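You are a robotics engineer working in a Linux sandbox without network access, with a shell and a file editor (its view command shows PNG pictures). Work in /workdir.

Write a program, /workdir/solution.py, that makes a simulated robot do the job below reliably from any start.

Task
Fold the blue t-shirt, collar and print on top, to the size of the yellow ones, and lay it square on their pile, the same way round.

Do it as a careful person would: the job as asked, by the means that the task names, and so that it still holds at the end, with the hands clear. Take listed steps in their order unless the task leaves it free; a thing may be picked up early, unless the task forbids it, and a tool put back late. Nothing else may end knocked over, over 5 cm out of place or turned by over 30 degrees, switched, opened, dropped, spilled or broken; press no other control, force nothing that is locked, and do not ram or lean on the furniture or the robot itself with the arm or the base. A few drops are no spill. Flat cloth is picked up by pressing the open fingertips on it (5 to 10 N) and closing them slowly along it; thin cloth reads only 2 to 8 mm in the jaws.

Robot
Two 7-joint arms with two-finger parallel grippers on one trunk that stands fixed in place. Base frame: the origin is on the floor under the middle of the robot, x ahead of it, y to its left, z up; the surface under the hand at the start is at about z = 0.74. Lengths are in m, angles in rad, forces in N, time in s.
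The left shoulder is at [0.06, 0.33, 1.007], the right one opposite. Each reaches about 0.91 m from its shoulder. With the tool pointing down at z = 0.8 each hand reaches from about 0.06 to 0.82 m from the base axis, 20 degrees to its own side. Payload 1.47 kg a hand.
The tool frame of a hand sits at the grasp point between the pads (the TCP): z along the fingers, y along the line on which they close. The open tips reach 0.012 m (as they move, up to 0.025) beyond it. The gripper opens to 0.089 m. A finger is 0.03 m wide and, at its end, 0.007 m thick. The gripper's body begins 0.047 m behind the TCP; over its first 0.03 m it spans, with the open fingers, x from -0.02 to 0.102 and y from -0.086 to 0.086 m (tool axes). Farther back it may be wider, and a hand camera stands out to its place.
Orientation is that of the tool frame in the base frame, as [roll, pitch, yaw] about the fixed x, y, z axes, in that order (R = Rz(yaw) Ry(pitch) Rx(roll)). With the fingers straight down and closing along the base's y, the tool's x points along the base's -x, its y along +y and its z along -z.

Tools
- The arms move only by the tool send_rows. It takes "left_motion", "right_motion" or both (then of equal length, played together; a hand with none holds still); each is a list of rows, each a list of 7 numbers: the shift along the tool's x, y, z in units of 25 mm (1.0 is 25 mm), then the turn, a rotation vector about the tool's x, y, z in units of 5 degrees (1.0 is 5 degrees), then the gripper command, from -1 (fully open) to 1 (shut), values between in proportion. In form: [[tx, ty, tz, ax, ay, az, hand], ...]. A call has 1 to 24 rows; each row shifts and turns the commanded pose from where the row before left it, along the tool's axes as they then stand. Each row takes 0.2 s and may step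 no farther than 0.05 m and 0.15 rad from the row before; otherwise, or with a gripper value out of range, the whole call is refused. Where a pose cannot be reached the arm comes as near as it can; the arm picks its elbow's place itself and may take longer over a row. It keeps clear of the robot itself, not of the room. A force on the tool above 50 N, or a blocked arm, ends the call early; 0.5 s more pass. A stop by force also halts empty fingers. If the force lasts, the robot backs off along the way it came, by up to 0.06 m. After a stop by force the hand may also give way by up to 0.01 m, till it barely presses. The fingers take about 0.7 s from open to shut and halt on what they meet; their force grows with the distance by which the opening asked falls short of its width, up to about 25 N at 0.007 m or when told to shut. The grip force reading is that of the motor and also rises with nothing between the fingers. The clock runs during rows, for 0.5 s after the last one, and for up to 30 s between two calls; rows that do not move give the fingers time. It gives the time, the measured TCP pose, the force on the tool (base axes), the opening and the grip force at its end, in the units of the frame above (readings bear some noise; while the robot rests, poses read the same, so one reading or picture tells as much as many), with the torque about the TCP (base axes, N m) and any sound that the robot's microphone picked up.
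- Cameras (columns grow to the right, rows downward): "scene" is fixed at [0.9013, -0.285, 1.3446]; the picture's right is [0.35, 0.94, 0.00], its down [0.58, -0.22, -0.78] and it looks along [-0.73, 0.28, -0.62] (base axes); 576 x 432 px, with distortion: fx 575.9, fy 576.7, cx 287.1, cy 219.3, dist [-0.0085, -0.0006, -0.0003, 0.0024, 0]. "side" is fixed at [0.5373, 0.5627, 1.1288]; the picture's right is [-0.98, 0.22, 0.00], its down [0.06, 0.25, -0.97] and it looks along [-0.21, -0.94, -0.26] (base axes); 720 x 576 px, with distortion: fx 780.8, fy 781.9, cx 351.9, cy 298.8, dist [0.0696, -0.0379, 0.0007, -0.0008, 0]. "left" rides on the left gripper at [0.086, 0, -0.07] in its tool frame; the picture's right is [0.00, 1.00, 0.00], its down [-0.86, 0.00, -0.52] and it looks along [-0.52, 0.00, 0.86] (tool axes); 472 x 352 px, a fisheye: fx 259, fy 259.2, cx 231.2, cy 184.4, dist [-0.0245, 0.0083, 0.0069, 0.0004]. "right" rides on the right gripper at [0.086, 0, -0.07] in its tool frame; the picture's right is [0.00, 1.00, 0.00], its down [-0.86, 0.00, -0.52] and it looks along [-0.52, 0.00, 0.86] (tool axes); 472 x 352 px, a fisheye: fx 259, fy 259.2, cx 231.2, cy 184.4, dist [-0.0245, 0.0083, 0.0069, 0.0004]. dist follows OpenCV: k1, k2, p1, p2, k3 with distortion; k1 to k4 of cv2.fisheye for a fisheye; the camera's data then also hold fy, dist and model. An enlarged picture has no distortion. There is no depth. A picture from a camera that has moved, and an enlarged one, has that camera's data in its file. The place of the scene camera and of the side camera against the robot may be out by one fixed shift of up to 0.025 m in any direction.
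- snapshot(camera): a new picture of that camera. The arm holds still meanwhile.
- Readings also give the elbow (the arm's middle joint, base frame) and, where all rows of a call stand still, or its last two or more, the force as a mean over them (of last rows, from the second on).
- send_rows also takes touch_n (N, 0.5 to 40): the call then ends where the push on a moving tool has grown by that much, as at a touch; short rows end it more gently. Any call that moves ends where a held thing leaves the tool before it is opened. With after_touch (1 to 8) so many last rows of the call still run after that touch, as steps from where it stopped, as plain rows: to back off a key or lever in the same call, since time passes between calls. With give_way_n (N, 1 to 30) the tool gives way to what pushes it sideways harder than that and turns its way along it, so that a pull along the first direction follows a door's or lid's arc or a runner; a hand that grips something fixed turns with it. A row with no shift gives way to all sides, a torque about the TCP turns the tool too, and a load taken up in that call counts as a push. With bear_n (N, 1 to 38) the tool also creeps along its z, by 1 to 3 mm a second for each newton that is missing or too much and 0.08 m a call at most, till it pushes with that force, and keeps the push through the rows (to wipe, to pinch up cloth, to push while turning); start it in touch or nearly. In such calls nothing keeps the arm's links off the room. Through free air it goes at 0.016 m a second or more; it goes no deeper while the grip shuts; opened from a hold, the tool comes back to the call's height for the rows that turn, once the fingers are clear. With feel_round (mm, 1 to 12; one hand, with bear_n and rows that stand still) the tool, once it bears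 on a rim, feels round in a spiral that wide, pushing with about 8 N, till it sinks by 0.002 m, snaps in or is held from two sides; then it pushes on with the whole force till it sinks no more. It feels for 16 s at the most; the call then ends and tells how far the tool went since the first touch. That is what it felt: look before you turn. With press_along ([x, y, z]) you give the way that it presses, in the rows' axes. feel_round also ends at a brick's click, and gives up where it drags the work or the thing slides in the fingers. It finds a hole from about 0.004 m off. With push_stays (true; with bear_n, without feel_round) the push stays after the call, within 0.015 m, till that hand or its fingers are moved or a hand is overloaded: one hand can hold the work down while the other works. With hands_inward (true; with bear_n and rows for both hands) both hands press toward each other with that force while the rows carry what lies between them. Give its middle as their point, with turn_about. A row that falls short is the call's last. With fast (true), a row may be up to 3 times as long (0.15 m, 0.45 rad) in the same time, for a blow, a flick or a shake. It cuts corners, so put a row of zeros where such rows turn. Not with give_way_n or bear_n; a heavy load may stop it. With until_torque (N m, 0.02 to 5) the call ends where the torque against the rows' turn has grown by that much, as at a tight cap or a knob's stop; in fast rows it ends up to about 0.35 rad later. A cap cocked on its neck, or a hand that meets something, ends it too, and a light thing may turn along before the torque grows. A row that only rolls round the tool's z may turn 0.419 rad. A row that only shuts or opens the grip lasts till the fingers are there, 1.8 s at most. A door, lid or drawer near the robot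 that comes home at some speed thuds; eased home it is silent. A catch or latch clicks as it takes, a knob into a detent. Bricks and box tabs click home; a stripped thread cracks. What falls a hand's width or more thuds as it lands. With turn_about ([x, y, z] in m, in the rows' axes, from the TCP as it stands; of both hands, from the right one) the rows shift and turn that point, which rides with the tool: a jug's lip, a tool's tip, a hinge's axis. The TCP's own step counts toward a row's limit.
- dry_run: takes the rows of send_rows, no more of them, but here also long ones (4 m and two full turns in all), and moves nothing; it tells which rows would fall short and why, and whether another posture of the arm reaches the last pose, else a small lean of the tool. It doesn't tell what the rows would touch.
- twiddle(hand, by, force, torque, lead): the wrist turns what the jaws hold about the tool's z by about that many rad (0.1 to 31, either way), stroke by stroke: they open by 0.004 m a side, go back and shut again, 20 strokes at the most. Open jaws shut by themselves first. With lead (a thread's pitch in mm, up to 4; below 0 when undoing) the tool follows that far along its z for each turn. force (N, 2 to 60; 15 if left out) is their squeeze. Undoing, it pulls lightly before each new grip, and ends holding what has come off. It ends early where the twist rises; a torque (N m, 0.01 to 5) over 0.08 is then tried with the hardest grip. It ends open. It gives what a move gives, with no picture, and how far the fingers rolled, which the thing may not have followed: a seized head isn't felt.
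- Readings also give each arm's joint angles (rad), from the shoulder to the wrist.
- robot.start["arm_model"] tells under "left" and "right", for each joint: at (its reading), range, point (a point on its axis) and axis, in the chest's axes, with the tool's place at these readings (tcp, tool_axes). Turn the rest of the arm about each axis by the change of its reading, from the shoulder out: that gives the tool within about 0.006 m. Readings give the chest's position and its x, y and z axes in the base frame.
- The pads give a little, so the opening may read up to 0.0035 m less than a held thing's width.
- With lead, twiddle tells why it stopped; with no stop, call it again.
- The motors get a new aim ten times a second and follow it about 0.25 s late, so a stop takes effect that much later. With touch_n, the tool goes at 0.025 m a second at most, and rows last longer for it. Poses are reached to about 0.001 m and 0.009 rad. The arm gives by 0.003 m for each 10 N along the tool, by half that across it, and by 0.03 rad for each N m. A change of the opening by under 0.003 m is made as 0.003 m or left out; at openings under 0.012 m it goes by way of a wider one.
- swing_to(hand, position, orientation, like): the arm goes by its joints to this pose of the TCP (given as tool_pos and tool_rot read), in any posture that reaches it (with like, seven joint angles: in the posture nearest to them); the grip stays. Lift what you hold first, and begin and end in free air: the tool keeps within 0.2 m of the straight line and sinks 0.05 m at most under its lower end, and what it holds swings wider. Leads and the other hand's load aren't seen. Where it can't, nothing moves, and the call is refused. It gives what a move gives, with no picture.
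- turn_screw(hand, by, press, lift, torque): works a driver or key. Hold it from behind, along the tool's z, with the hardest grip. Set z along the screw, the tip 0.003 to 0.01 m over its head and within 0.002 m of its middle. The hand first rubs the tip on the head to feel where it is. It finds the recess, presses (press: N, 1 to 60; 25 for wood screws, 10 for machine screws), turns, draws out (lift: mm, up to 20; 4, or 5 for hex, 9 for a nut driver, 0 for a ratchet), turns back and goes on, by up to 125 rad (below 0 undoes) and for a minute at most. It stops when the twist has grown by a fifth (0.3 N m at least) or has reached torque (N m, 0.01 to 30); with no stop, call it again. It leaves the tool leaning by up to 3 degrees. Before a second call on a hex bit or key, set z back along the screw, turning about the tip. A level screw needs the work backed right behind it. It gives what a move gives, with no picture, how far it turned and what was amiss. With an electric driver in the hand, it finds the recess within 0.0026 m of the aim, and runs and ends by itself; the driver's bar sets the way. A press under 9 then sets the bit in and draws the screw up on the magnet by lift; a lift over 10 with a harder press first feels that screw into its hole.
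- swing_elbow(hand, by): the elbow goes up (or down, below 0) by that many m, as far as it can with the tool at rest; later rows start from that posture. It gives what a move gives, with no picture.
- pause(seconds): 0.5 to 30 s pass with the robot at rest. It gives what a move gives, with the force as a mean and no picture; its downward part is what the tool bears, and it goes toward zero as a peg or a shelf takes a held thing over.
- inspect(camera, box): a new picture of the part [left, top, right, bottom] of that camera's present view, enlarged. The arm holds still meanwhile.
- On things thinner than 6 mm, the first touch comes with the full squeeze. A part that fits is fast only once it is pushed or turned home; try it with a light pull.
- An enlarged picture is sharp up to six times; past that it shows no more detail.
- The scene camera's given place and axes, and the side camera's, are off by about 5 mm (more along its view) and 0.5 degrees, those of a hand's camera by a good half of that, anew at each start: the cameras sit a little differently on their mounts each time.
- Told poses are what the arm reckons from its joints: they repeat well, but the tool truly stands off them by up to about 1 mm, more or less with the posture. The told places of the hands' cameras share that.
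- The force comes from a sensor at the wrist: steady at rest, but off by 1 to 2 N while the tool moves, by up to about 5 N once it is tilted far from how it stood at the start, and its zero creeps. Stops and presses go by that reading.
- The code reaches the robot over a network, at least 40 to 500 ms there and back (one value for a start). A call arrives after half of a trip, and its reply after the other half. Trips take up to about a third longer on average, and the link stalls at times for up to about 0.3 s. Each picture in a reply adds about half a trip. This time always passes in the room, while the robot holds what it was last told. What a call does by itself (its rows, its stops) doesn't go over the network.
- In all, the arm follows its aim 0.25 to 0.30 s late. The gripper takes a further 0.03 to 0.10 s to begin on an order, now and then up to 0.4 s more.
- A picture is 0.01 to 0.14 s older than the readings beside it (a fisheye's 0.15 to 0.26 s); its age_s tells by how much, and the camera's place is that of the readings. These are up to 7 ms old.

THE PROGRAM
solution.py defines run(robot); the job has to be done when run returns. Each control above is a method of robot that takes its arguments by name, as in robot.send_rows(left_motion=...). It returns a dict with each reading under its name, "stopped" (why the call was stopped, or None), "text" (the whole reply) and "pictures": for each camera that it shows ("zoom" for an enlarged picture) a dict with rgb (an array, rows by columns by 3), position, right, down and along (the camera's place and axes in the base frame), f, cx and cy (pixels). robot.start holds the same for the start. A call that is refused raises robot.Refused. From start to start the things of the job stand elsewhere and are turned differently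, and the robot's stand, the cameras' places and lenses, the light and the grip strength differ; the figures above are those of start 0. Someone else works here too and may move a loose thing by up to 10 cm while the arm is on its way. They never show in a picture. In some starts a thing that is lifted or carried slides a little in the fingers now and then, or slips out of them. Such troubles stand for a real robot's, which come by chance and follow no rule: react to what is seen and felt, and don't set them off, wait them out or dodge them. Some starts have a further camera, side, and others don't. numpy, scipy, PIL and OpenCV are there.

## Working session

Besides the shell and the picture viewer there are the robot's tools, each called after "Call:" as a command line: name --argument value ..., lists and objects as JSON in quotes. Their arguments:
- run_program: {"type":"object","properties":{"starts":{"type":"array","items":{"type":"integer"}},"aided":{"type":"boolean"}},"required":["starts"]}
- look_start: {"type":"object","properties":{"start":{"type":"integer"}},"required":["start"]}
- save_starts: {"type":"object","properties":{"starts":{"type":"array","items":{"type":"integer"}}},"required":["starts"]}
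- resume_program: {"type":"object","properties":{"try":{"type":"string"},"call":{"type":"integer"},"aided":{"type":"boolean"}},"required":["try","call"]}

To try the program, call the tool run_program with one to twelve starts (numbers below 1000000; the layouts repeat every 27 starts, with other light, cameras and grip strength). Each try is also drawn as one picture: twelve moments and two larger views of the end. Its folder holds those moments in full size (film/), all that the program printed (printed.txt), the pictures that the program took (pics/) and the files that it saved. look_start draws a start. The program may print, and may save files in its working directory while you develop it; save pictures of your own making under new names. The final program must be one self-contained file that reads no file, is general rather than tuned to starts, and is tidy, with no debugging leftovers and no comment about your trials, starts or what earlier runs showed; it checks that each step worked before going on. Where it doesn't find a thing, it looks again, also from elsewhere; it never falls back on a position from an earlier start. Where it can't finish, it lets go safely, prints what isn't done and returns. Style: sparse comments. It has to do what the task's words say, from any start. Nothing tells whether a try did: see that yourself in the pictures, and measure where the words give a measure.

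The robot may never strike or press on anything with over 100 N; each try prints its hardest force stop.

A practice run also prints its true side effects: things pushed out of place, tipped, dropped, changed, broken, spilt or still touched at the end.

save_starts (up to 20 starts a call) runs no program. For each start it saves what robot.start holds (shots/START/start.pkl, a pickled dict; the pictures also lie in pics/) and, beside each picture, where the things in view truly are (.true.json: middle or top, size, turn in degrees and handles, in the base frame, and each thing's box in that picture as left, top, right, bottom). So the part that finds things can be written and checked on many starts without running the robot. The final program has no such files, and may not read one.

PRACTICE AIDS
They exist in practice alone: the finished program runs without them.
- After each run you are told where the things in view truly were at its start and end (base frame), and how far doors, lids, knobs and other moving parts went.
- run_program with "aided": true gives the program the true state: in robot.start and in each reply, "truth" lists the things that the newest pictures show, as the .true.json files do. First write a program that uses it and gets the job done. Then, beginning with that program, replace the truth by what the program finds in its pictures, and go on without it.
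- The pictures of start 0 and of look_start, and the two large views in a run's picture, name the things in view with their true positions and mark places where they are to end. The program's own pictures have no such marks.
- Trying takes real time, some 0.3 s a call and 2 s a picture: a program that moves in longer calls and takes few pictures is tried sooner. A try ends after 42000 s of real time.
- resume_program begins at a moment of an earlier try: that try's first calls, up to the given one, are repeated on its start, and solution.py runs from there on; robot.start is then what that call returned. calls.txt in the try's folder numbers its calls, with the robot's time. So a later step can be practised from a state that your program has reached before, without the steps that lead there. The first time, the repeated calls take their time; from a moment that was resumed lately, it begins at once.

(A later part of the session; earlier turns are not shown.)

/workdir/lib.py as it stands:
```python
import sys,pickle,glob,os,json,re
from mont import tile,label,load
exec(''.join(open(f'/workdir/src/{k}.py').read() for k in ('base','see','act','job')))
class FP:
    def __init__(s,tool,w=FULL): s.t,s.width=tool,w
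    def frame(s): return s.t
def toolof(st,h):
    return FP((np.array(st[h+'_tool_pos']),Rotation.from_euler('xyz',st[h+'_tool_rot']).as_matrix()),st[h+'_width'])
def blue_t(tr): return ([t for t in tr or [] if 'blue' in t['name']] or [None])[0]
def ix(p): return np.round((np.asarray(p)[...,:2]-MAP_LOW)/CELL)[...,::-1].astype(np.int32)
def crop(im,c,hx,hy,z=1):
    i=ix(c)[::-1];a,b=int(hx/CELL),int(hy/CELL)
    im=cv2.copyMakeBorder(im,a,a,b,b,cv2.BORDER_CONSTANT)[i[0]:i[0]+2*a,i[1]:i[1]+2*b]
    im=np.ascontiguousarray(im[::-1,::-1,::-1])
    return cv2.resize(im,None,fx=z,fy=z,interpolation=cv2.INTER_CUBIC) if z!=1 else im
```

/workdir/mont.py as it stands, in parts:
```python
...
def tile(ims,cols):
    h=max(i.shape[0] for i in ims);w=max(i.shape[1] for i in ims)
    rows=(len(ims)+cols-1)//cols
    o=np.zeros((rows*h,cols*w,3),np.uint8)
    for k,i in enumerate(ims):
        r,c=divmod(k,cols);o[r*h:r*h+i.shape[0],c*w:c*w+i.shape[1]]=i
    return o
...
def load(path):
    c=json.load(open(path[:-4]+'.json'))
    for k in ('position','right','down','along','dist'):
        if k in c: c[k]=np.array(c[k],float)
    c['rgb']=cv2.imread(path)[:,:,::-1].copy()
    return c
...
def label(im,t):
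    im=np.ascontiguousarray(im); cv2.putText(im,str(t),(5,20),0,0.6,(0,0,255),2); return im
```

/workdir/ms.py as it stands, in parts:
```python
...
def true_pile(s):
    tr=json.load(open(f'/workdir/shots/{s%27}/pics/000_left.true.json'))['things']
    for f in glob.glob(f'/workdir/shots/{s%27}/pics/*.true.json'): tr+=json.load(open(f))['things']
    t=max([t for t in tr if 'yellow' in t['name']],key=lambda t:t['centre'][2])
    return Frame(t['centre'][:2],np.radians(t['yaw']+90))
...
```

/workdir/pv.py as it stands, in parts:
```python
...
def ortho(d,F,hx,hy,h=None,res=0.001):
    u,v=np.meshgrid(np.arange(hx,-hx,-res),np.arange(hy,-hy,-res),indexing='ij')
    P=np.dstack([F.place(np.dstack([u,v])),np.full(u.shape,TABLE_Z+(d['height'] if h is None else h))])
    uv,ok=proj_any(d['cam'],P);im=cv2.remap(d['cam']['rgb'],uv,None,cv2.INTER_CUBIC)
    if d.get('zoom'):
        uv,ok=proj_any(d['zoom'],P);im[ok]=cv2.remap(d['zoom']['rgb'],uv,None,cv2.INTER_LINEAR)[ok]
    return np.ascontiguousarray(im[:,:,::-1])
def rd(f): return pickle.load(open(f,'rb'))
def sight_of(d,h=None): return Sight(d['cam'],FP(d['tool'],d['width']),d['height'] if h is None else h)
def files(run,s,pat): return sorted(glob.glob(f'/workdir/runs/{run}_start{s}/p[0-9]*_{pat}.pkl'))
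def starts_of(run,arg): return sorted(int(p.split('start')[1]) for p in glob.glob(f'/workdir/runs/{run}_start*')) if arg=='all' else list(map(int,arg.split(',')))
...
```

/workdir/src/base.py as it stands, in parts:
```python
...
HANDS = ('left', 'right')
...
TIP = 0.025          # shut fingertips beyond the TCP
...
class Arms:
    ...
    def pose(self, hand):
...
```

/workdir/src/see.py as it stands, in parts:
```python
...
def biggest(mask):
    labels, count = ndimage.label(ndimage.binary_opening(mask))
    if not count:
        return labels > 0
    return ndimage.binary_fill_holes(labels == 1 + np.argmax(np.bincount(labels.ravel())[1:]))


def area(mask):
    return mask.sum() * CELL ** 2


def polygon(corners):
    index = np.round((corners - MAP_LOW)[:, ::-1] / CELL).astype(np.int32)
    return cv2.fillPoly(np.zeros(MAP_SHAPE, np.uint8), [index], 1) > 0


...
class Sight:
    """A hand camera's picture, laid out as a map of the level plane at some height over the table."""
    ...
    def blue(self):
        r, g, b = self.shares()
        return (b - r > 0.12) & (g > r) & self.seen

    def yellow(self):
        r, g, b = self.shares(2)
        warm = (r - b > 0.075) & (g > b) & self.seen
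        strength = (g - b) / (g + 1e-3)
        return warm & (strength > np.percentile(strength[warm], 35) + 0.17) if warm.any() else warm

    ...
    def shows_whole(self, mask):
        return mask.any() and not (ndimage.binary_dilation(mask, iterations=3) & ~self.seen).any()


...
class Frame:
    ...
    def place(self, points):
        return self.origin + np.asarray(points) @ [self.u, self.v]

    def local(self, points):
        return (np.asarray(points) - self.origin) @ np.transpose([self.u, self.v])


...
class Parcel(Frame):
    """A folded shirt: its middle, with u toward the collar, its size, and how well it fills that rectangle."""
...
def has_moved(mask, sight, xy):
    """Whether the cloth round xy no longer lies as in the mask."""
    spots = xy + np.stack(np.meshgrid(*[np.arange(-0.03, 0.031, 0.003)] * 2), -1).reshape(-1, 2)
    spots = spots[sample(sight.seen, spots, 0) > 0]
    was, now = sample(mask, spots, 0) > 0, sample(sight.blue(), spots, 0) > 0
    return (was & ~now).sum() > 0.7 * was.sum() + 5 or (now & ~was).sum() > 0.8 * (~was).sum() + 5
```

View /workdir/v/a.png

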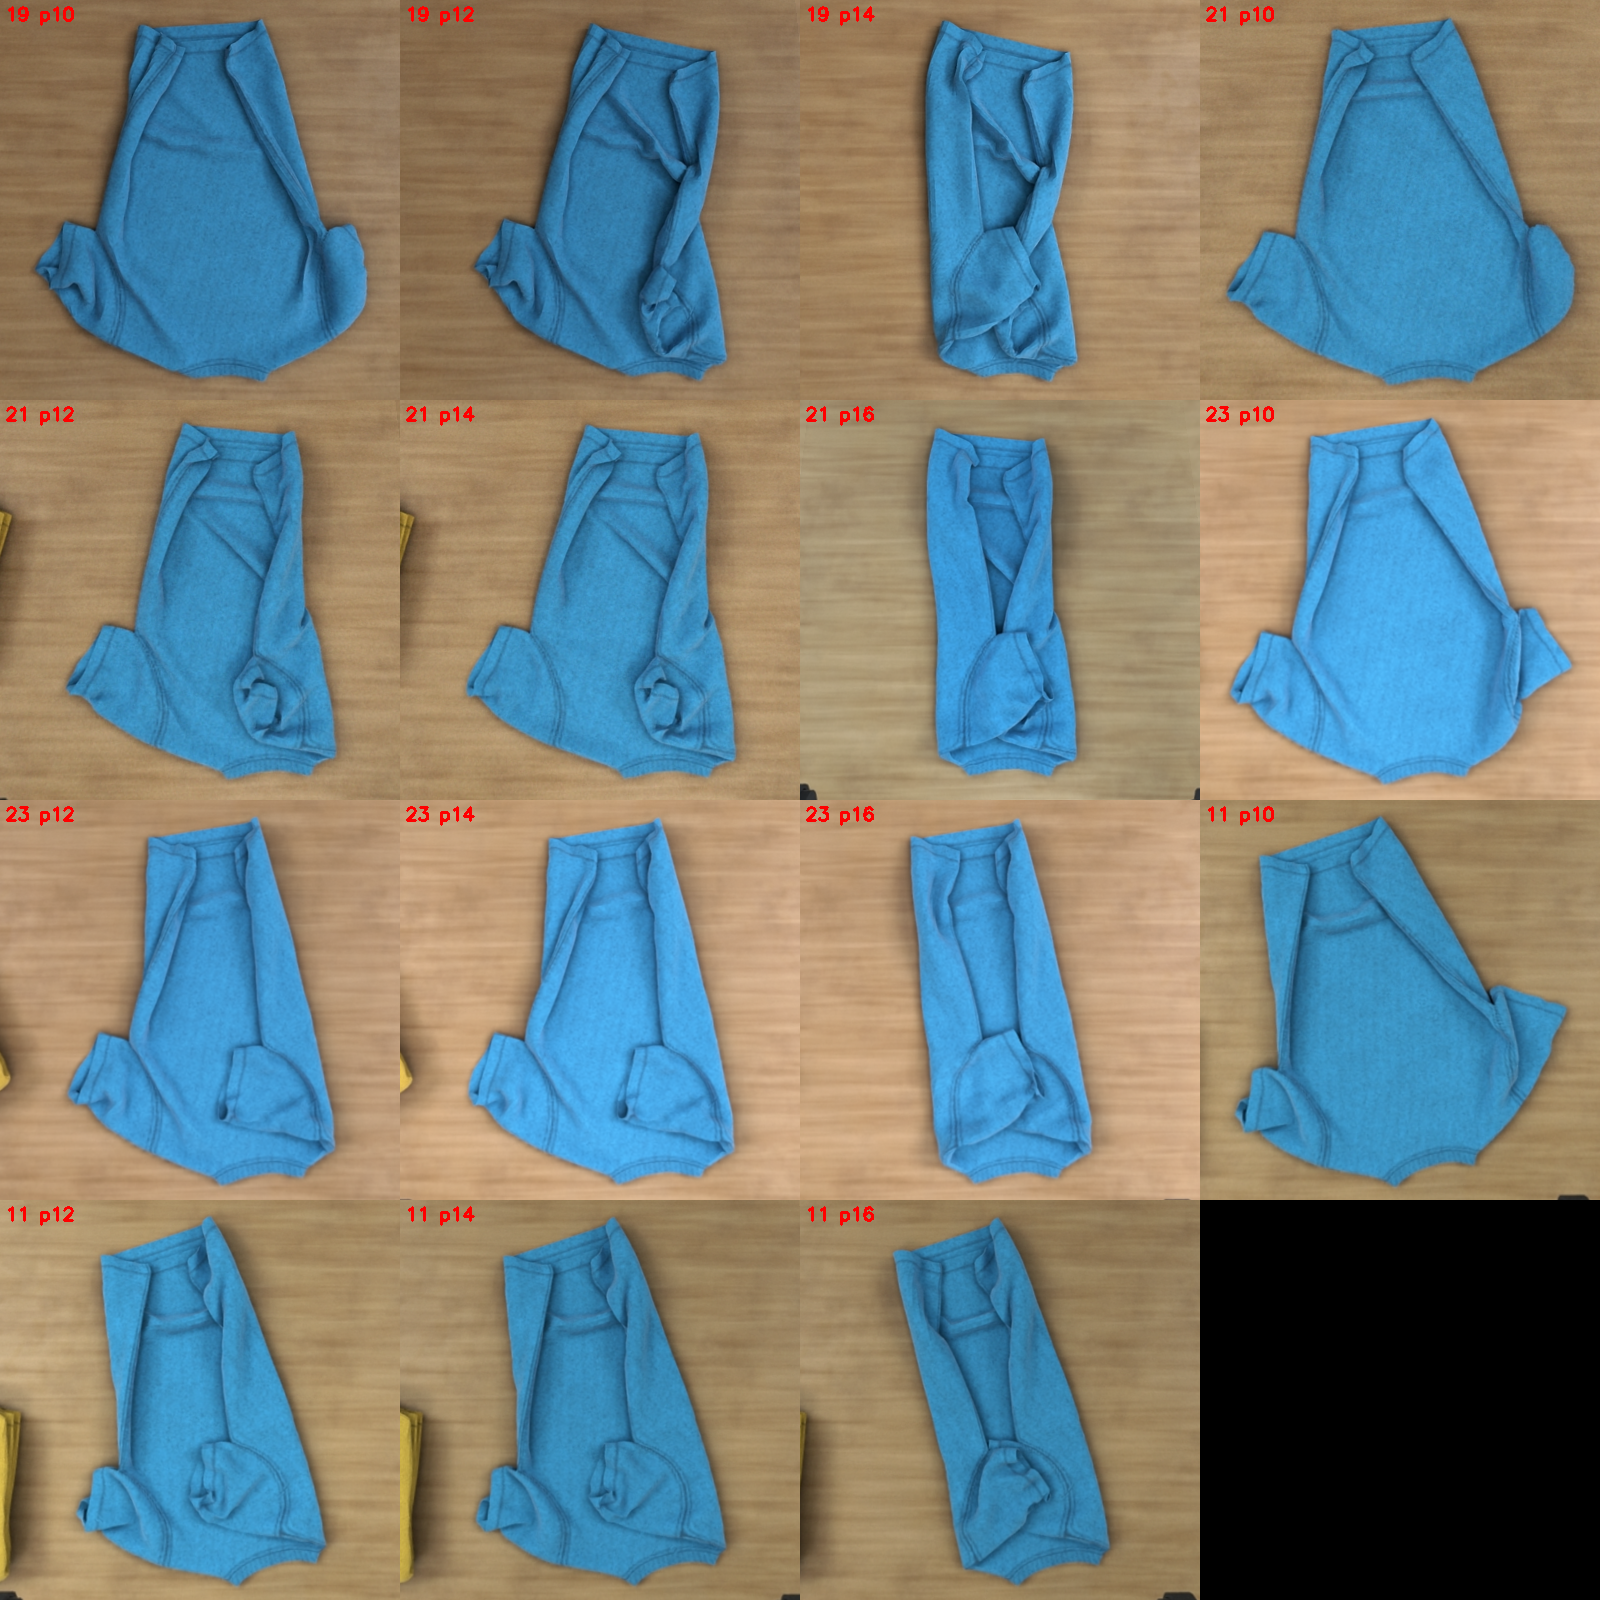

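```bash
cd /workdir && cat > t1.py <<'E'
from ms import *
for s in starts_of('010','all'):
    T=true_pile(s);o=[]
    st=pickle.load(open(f'shots/{s}/start.pkl','rb'))
    SS=[('s'+h[0],Sight(st['pictures'][h],toolof(st,h),0.03)) for h in HANDS]+[(os.path.basename(f)[1:3],sight_of(rd(f),0.03)) for f in files('010',s,'survey_*')+files('010',s,'measure_pile_yellow')]
    for n,S in SS:
        m=biggest(S.yellow()&polygon(T.place([[.17,.15],[.17,-.15],[-.17,-.15],[-.17,.15]])))
        if area(m)>0.03 and S.shows_whole(m):
            P=Parcel(S,m);o.append('%s[%+.2f] %+3d %+3d %3dx%3d'%(n,S.cam['position'][1]-T.origin[1],*(1000*T.local(P.origin)),*(1000*P.size)))
    print(s,' | '.join(o))
ims=[]
for s in (11,21,23,17):
    fs=files('010',s,'fold_sides_*')
    for a,b in zip(fs,fs[1:]):
        if 'blue' in a and 'blue' not in b:
            A,B=sight_of(rd(a)),sight_of(rd(b));m=biggest(A.blue());tip=B.pose.t[0]+TIP*B.pose.t[1][:,2]
            im=B.rgb.astype(np.uint8).copy();im[~B.seen]//=3;im[m&~ndimage.binary_erosion(m)]=(255,0,0);bl=B.blue();im[bl&~ndimage.binary_erosion(bl)]=(0,255,0)
            ims.append(label(crop(im,tip,0.1,0.1,3),'%d %s %s'%(s,os.path.basename(b)[:3],has_moved(m,B,tip[:2]))))
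cv2.imwrite('v/a.png',tile(ims,4))
E
python t1.py
```

```text
3 sl[-0.04]  +1  -4 220x183 | 01[-0.41]  +1  -4 221x202 | 02[+0.19]  -3 +11 220x189 | 03[+0.00]  -2  +6 222x184 | 17[+0.01]  -2  +6 223x184
7 sl[+0.02]  -4  +3 223x184 | 01[-0.34]  +0  -1 221x200 | 02[+0.25]  -2  +5 221x192 | 03[-0.01]  +0  +1 225x186 | 19[+0.00]  +0  +0 225x187
9 02[+0.03]  +2  +4 226x188 | 03[+0.01]  +4  +4 229x188 | 17[+0.00]  +4  +5 228x188
11 03[-0.00]  +0  +4 225x188 | 19[+0.00]  +0  +4 225x188
15 sl[-0.02]  -1  +0 224x185 | 03[-0.01]  +2  +4 225x188
17 01[-0.49]  +0  +0 223x208 | 02[+0.11]  +2  +4 226x189 | 03[-0.00]  +2  +3 228x187 | 17[+0.00]  +2  +3 227x187
19 03[+0.03]  +2  +4 231x194 | 17[+0.01]  +3  +6 231x191
20 02[-0.09]  -5  +4 220x185 | 03[+0.01]  -2  +6 221x185 | 17[+0.01]  -1  +6 222x183
21 sl[-0.02]  +0  +0 232x190 | 02[-0.08]  +0  +8 227x190 | 03[+0.01]  +1  +7 230x189 | 19[+0.01]  +0  +7 229x188
23 sl[-0.07]  -1  -4 221x183 | 02[+0.03]  +2  +4 225x185 | 03[+0.00]  +0  +5 225x187 | 19[+0.00]  +1  +4 225x185
25 02[+0.07]  -4  +3 225x188 | 03[+0.00]  -1  +3 226x187 | 17[-0.00]  -1  +7 225x187
26 sl[-0.04]  -7  -9 223x189 | 01[-0.49]  +6  -1 223x209 | 02[+0.11]  -2  +4 223x189 | 03[-0.00]  +0  +6 224x187 | 17[+0.00]  +0  +6 224x184
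```

View /workdir/v/a.png

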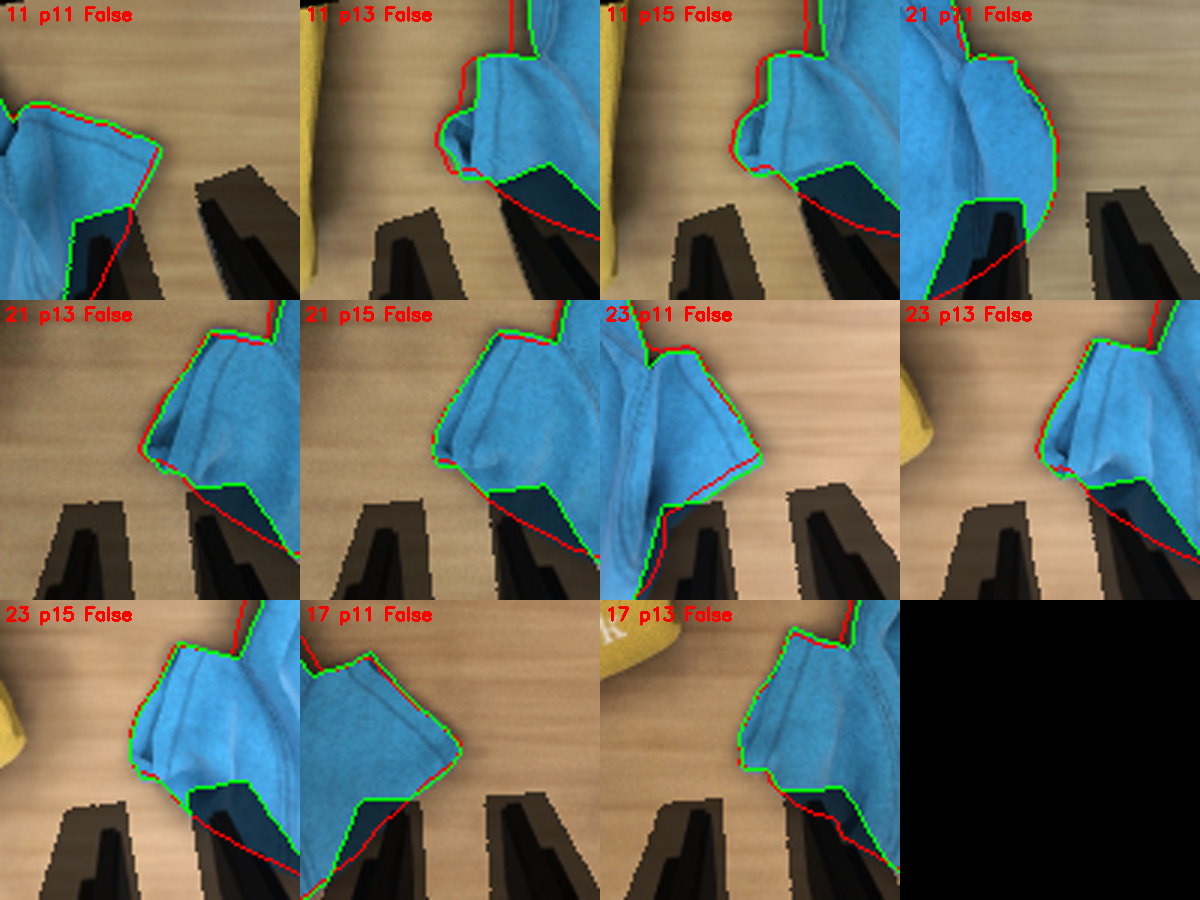

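```bash
cd /workdir && cat > t2.py <<'E'
from ms import *
ims=[]
for s in (3,21,23,26):
    T=true_pile(s)
    st=pickle.load(open(f'shots/{s}/start.pkl','rb'))
    for d in (dict(cam=st['pictures']['left'],height=0.03,tool=toolof(st,'left').t),rd(files('010',s,'measure_pile_yellow')[0])):
        im=ortho(d,T,0.15,0.15,0.03,0.00075)
        cv2.rectangle(im,(int((0.15-.0945)/.00075),int((0.15-.1145)/.00075)),(int((0.15+.0945)/.00075),int((0.15+.1145)/.00075)),(0,0,255),1)
        ims.append(label(im,s));c=d['cam'];p,R=d['tool']
        print(s,(R.T@(c['position']-p)).round(4),(R.T@np.array(c['right'])).round(4),(R.T@np.array(c['along'])).round(4),c['f'],c['cx'],c['cy'],c.get('age_s'))
cv2.imwrite('v/a.png',tile(ims,4))
E
python t2.py
```

```text
3 [ 0.0852 -0.0008 -0.0702] [-5.0e-04  1.0e+00  1.5e-03] [-0.5164 -0.0016  0.8564] 259.0 231.2 184.4 0.211
3 [ 0.0874  0.0006 -0.0697] [-0.001   1.     -0.0013] [-5.188e-01  7.000e-04  8.549e-01] 259.0 231.2 184.4 0.241
21 [ 0.0858  0.0016 -0.0699] [-6.0e-04  1.0e+00  1.5e-03] [-0.5181 -0.0017  0.8553] 259.0 231.2 184.4 0.165
21 [ 0.0866 -0.0017 -0.0695] [-3.0e-04  1.0e+00 -1.6e-03] [-0.5169  0.0013  0.8561] 259.0 231.2 184.4 0.188
23 [ 0.0845  0.0003 -0.0699] [ 5.e-04  1.e+00 -9.e-04] [-0.5168  0.001   0.8561] 259.0 231.2 184.4 0.175
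23 [ 0.088  -0.0003 -0.0695] [-9.e-04  1.e+00  0.e+00] [-5.171e-01 -4.000e-04  8.558e-01] 259.0 231.2 184.4 0.181
26 [ 0.0864 -0.0008 -0.0698] [-3.e-04  1.e+00  4.e-04] [-5.162e-01 -5.000e-04  8.565e-01] 259.0 231.2 184.4 0.259
26 [ 0.0858  0.0012 -0.0702] [-5.e-04  1.e+00  7.e-04] [-5.180e-01 -8.000e-04  8.554e-01] 259.0 231.2 184.4 0.237
```

View /workdir/v/a.png

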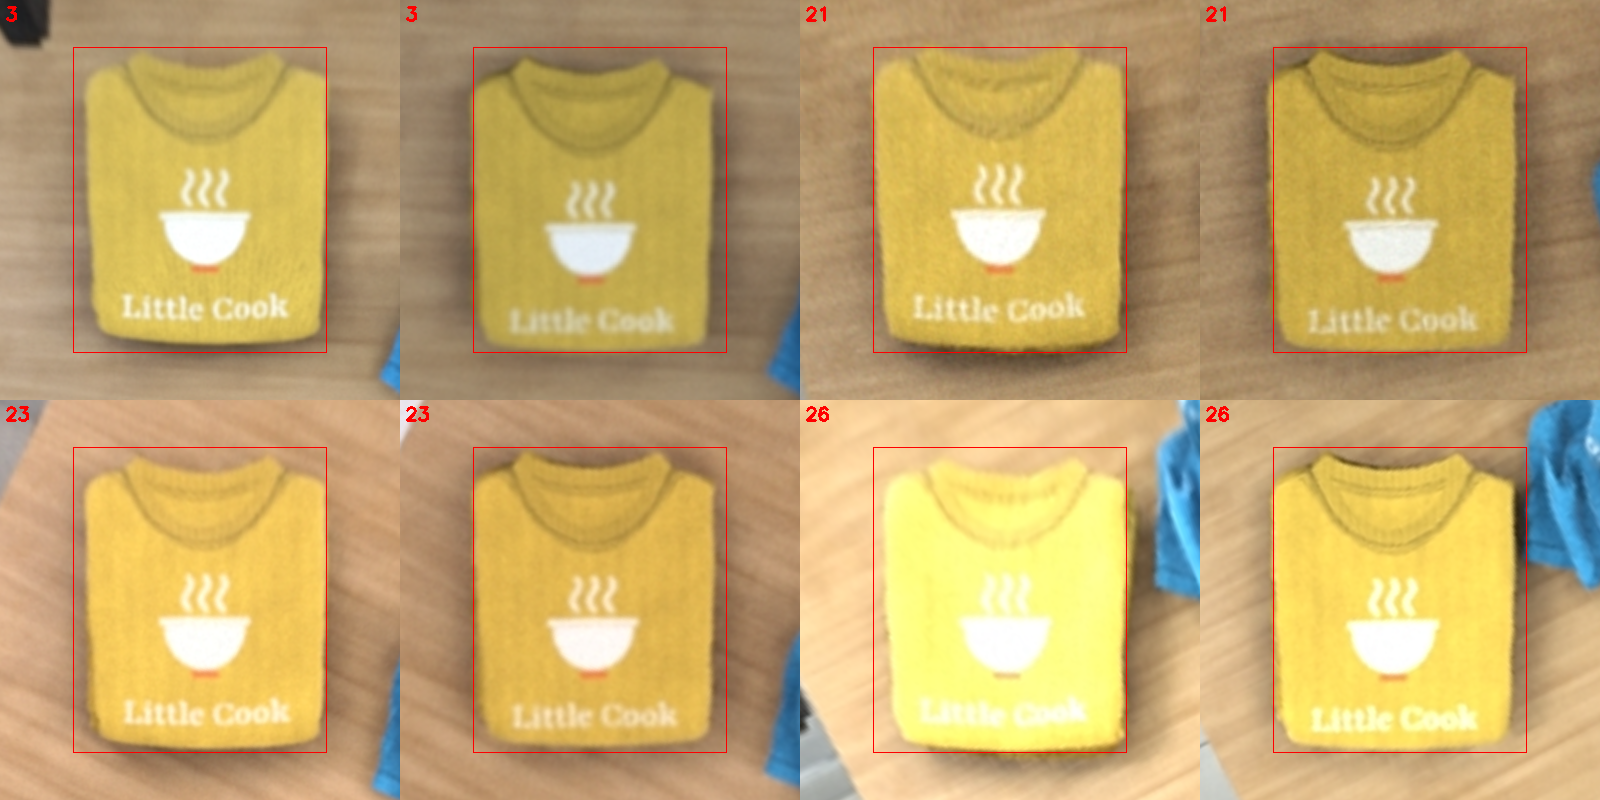

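```bash
cd /workdir && ls runs/010_start21/pics | head -8; cat > t3.py <<'E'
from ms import *
for s in (21,23):
    st=pickle.load(open(f'shots/{s}/start.pkl','rb'))
    for h in HANDS:
        c=st['pictures'][h];p,R=toolof(st,h).t
        print('start',h,(R.T@(c['position']-p)).round(4),(R.T@np.array(c['along'])).round(4), np.round(p,3))
    for f in files('010',s,'*')[:14]:
        d=rd(f);c=d['cam'];p,R=d['tool']
        print(s,os.path.basename(f)[:26].ljust(27),(R.T@(c['position']-p)).round(4),(R.T@np.array(c['along'])).round(4),np.round(p,3),R[:,0].round(1))
E
python t3.py; cat runs/010_start21/pics/000_left.json; echo; cat shots/21/pics/000_left.json
```

```text
000_left.json
000_left.png
000_right.json
000_right.png
000_scene.json
000_scene.png
000_side.json
000_side.png
start left [ 0.0858  0.0016 -0.0699] [-0.5181 -0.0017  0.8553] [0.364 0.359 1.091]
start right [ 0.0869  0.0008 -0.0695] [-0.5182 -0.0015  0.8553] [ 0.462 -0.019  1.036]
21 p01_survey_right.pkl        [ 0.0851 -0.0005 -0.0697] [-0.5171  0.001   0.8559] [ 0.44  -0.3    1.183] [0.9 0.  0.4]
21 p02_survey_left.pkl         [ 0.0864 -0.0018 -0.07  ] [-0.5159  0.002   0.8567] [0.44  0.3   1.183] [0.9 0.  0.4]
21 p03_measure_pile_yellow.pk  [ 0.0866 -0.0017 -0.0695] [-0.5169  0.0013  0.8561] [0.506 0.396 1.184] [ 1.  -0.   0.3]
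21 p04_lay_by_ends_blue.pkl    [ 0.0864 -0.0014 -0.07  ] [-0.5156  0.0009  0.8568] [0.473 0.134 1.183] [1.  0.  0.3]
21 p05_lay_by_ends_left.pkl    [ 0.0851 -0.0015 -0.0699] [-5.162e-01 -5.000e-04  8.565e-01] [0.452 0.209 0.845] [ 0.7 -0.7  0. ]
21 p06_lay_by_ends_right.pkl   [ 0.0856  0.0007 -0.0694] [-0.5161 -0.0009  0.8565] [0.594 0.057 0.845] [ 0.7 -0.7 -0. ]
21 p07_lay_by_hem_blue.pkl     [ 0.0864 -0.0016 -0.07  ] [-5.156e-01  8.000e-04  8.569e-01] [4.130e-01 1.000e-03 1.184e+00] [ 1.  -0.   0.3]
21 p08_lay_by_hem_left.pkl     [ 0.0848  0.001  -0.0701] [-0.5174 -0.0038  0.8558] [0.352 0.162 0.844] [-0.7 -0.7 -0. ]
21 p09_lay_by_hem_right.pkl    [ 0.0872 -0.0004 -0.0697] [-0.5184  0.      0.8551] [ 0.341 -0.142  0.845] [-0.7  0.7  0. ]
21 p10_fold_sides_blue.pkl     [ 0.0864 -0.0017 -0.0699] [-5.162e-01  6.000e-04  8.564e-01] [4.740e-01 1.000e-03 1.184e+00] [1.  0.  0.3]
21 p11_fold_sides_right.pkl    [ 0.0856 -0.0009 -0.0692] [-0.5164  0.0018  0.8564] [ 0.444 -0.208  0.845] [ 1.   0.1 -0. ]
21 p12_fold_sides_blue.pkl     [ 0.0863 -0.002  -0.0696] [-0.5163  0.0013  0.8565] [0.479 0.003 1.184] [1.  0.  0.3]
21 p13_fold_sides_left.pkl     [ 0.0868 -0.0019 -0.0702] [-0.5166  0.0009  0.8563] [0.42  0.21  0.844] [ 1.   0.1 -0. ]
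21 p14_fold_sides_blue.pkl     [ 0.0867 -0.0016 -0.0696] [-5.172e-01  7.000e-04  8.558e-01] [0.471 0.051 1.184] [1.  0.  0.3]
start left [ 0.0845  0.0003 -0.0699] [-0.5168  0.001   0.8561] [0.415 0.205 1.079]
start right [ 0.0861  0.0009 -0.0694] [-0.5172  0.0011  0.8558] [ 0.431 -0.17   1.023]
23 p01_survey_right.pkl        [ 0.0862 -0.0011 -0.0694] [-5.173e-01 -3.000e-04  8.558e-01] [ 0.44  -0.3    1.183] [0.9 0.  0.4]
23 p02_survey_left.pkl         [ 0.0877 -0.0002 -0.0692] [-5.171e-01  1.000e-04  8.559e-01] [0.441 0.3   1.182] [ 0.9 -0.   0.4]
23 p03_measure_pile_yellow.pk  [ 0.088  -0.0003 -0.0695] [-5.171e-01 -4.000e-04  8.558e-01] [0.436 0.279 1.184] [1.  0.  0.3]
23 p04_lay_by_ends_blue.pkl    [ 0.0877 -0.0004 -0.07  ] [-5.159e-01 -1.000e-04  8.566e-01] [0.477 0.024 1.184] [ 1.  -0.   0.3]
23 p05_lay_by_ends_left.pkl    [ 0.0874 -0.0012 -0.07  ] [-0.5175 -0.0013  0.8556] [0.448 0.081 0.845] [ 0.8 -0.6  0. ]
23 p06_lay_by_ends_right.pkl   [ 0.0859 -0.0006 -0.0695] [-0.5167 -0.0009  0.8561] [ 0.61  -0.039  0.844] [ 0.8 -0.6 -0. ]
23 p07_lay_by_hem_blue.pkl     [ 0.0864 -0.0008 -0.0695] [-5.174e-01  6.000e-04  8.558e-01] [ 0.462 -0.091  1.185] [ 1.  -0.   0.3]
23 p08_lay_by_hem_left.pkl     [ 0.0849 -0.0011 -0.0698] [-5.182e-01 -6.000e-04  8.552e-01] [0.398 0.06  0.846] [-0.7 -0.7  0. ]
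23 p09_lay_by_hem_right.pkl    [ 0.0867  0.0005 -0.0692] [-5.171e-01  7.000e-04  8.559e-01] [ 0.397 -0.222  0.845] [-0.7  0.7  0. ]
23 p10_fold_sides_blue.pkl     [ 0.0866 -0.0007 -0.0693] [-5.176e-01 -8.000e-04  8.556e-01] [ 0.474 -0.117  1.183] [ 1.  -0.   0.3]
23 p11_fold_sides_right.pkl    [ 0.0866 -0.0009 -0.0695] [-5.171e-01 -4.000e-04  8.559e-01] [ 0.453 -0.322  0.845] [1.  0.1 0. ]
23 p12_fold_sides_blue.pkl     [ 0.0864 -0.0006 -0.0691] [-0.5173 -0.0011  0.8558] [ 0.476 -0.118  1.185] [ 1.  -0.   0.3]
23 p13_fold_sides_right.pkl    [ 0.0865 -0.0009 -0.0696] [-5.167e-01 -3.000e-04  8.561e-01] [0.42  0.085 0.844] [1.  0.2 0. ]
23 p14_fold_sides_blue.pkl     [ 0.0865 -0.0009 -0.0693] [-5.170e-01  1.000e-04  8.559e-01] [ 0.477 -0.071  1.183] [ 1.  -0.   0.3]
{"position": [0.2781, 0.3604, 1.1607], "right": [-0.001, 1.0, -0.0031], "down": [0.8543, 0.0024, 0.5198], "along": [0.5198, -0.0022, -0.8543], "f": 259.0, "cx": 231.2, "cy": 184.4, "fy": 259.2, "dist": [-0.0245, 0.0083, 0.0069, 0.0004], "model": "fisheye", "age_s": 0.165}
{"position": [0.2781, 0.3604, 1.1607], "right": [-0.001, 1.0, -0.0031], "down": [0.8543, 0.0024, 0.5198], "along": [0.5198, -0.0022, -0.8543], "f": 259.0, "cx": 231.2, "cy": 184.4, "fy": 259.2, "dist": [-0.0245, 0.0083, 0.0069, 0.0004], "model": "fisheye", "age_s": 0.165}
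```

```bash
cd /workdir && ls runs/010_start17/film runs/010_start23/film | head -40; grep -n stack runs/010_start17/log.txt | cut -c1-170; python - <<'E'
from pv import *
ims=[]
for s in (17,23,19):
    for f in files('010',s,'stack_left')[-1:]+files('010',s,'stack_right')[-1:]:
        ims.append(label(rd(f)['cam']['rgb'][:,:,::-1],'%d %s'%(s,os.path.basename(f))))
cv2.imwrite('v/a.png',tile(ims,3))
E
```

```text
runs/010_start17/film:
00_0s.png
01_20s.png
02_36s.png
03_57s.png
04_81s.png
05_100s.png
06_116s.png
07_139s.png
08_165s.png
09_201s.png
10_240s.png
11_266s.png

runs/010_start23/film:
00_0s.png
01_20s.png
02_40s.png
03_59s.png
04_86s.png
05_106s.png
06_119s.png
07_143s.png
08_176s.png
09_213s.png
10_249s.png
11_263s.png
93:102 stack send_[13] t=222.8 real=4 L 0.300 0.470 1.175 w0.0888 F0 q0.2,-0.7,-0.2 | R 0.535 -0.155 1.184 w0.0888 F1 q-0.1,-0.1,0.4 
94:103 stack swing[0] t=225.3 real=2 L 0.299 0.469 1.176 w0.0888 F1 q-0.5,-0.6,-0.5 | R 0.535 -0.156 1.185 w0.0888 F1 q-0.1,-0.1,0.4 
95:104 stack pause[0] t=226.5 real=1 L 0.299 0.469 1.176 w0.0888 F0 q-0.5,-0.6,-0.5 | R 0.535 -0.156 1.185 w0.0888 F0 q-0.1,-0.1,0.4 
97:107 stack send_[15] t=231.6 real=3 L 0.509 0.022 0.946 w0.0501 F0 q-0.5,0.3,2.0 | R 0.512 -0.321 0.948 w0.0495 F0 q-0.4,-0.0,1.0 
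98:108 stack send_[4] t=233.9 real=2 L 0.507 -0.080 0.848 w0.0501 F1 q0.0,0.6,2.3 | R 0.513 -0.224 0.847 w0.0495 F1 q-0.2,0.2,1.2 
99:111 stack send_[3] t=235.9 real=18 L 0.507 -0.079 0.777 w0.0501 F0 q0.1,0.8,2.3 | R 0.512 -0.223 0.778 w0.0501 F1 q-0.3,0.3,1.2 
100:112 stack send_[6] t=239.6 real=130 L 0.508 -0.083 0.773 w0.0069 F7 q0.1,0.8,2.4 | R 0.514 -0.220 0.774 w0.0075 F7 q-0.2,0.3,1.2 
101:PINCH stack True {'l': ([0.507, -0.085], 258, [0.01, -0.24], 0.0069), 'r': ([0.512, -0.217], -252, [-0.01, 0.24], 0.0075)} gap 0.061
102:113 stack send_[24] t=245.9 real=201 L 0.620 0.226 1.057 w0.0063 F2 q-0.6,0.3,1.8 | R 0.653 0.084 1.052 w0.0072 F2 q0.2,0.6,1.6 
103:114 stack send_[3] t=247.4 real=46 L 0.618 0.309 1.057 w0.0063 F2 q-0.7,0.3,1.7 | R 0.658 0.167 1.050 w0.0072 F2 q0.4,0.8,1.6 
104:117 stack send_[16] t=251.8 real=144 L 0.411 0.232 0.819 w0.0063 F2 q-0.7,-0.2,1.3 | R 0.463 0.098 0.819 w0.0069 F3 q0.3,0.6,1.7 
105:118 stack send_[7] t=254.8 real=51 L 0.402 0.229 0.938 w0.0501 F1 q-0.6,-0.6,1.4 | R 0.455 0.096 0.936 w0.0504 F0 q0.3,0.4,1.7 
```

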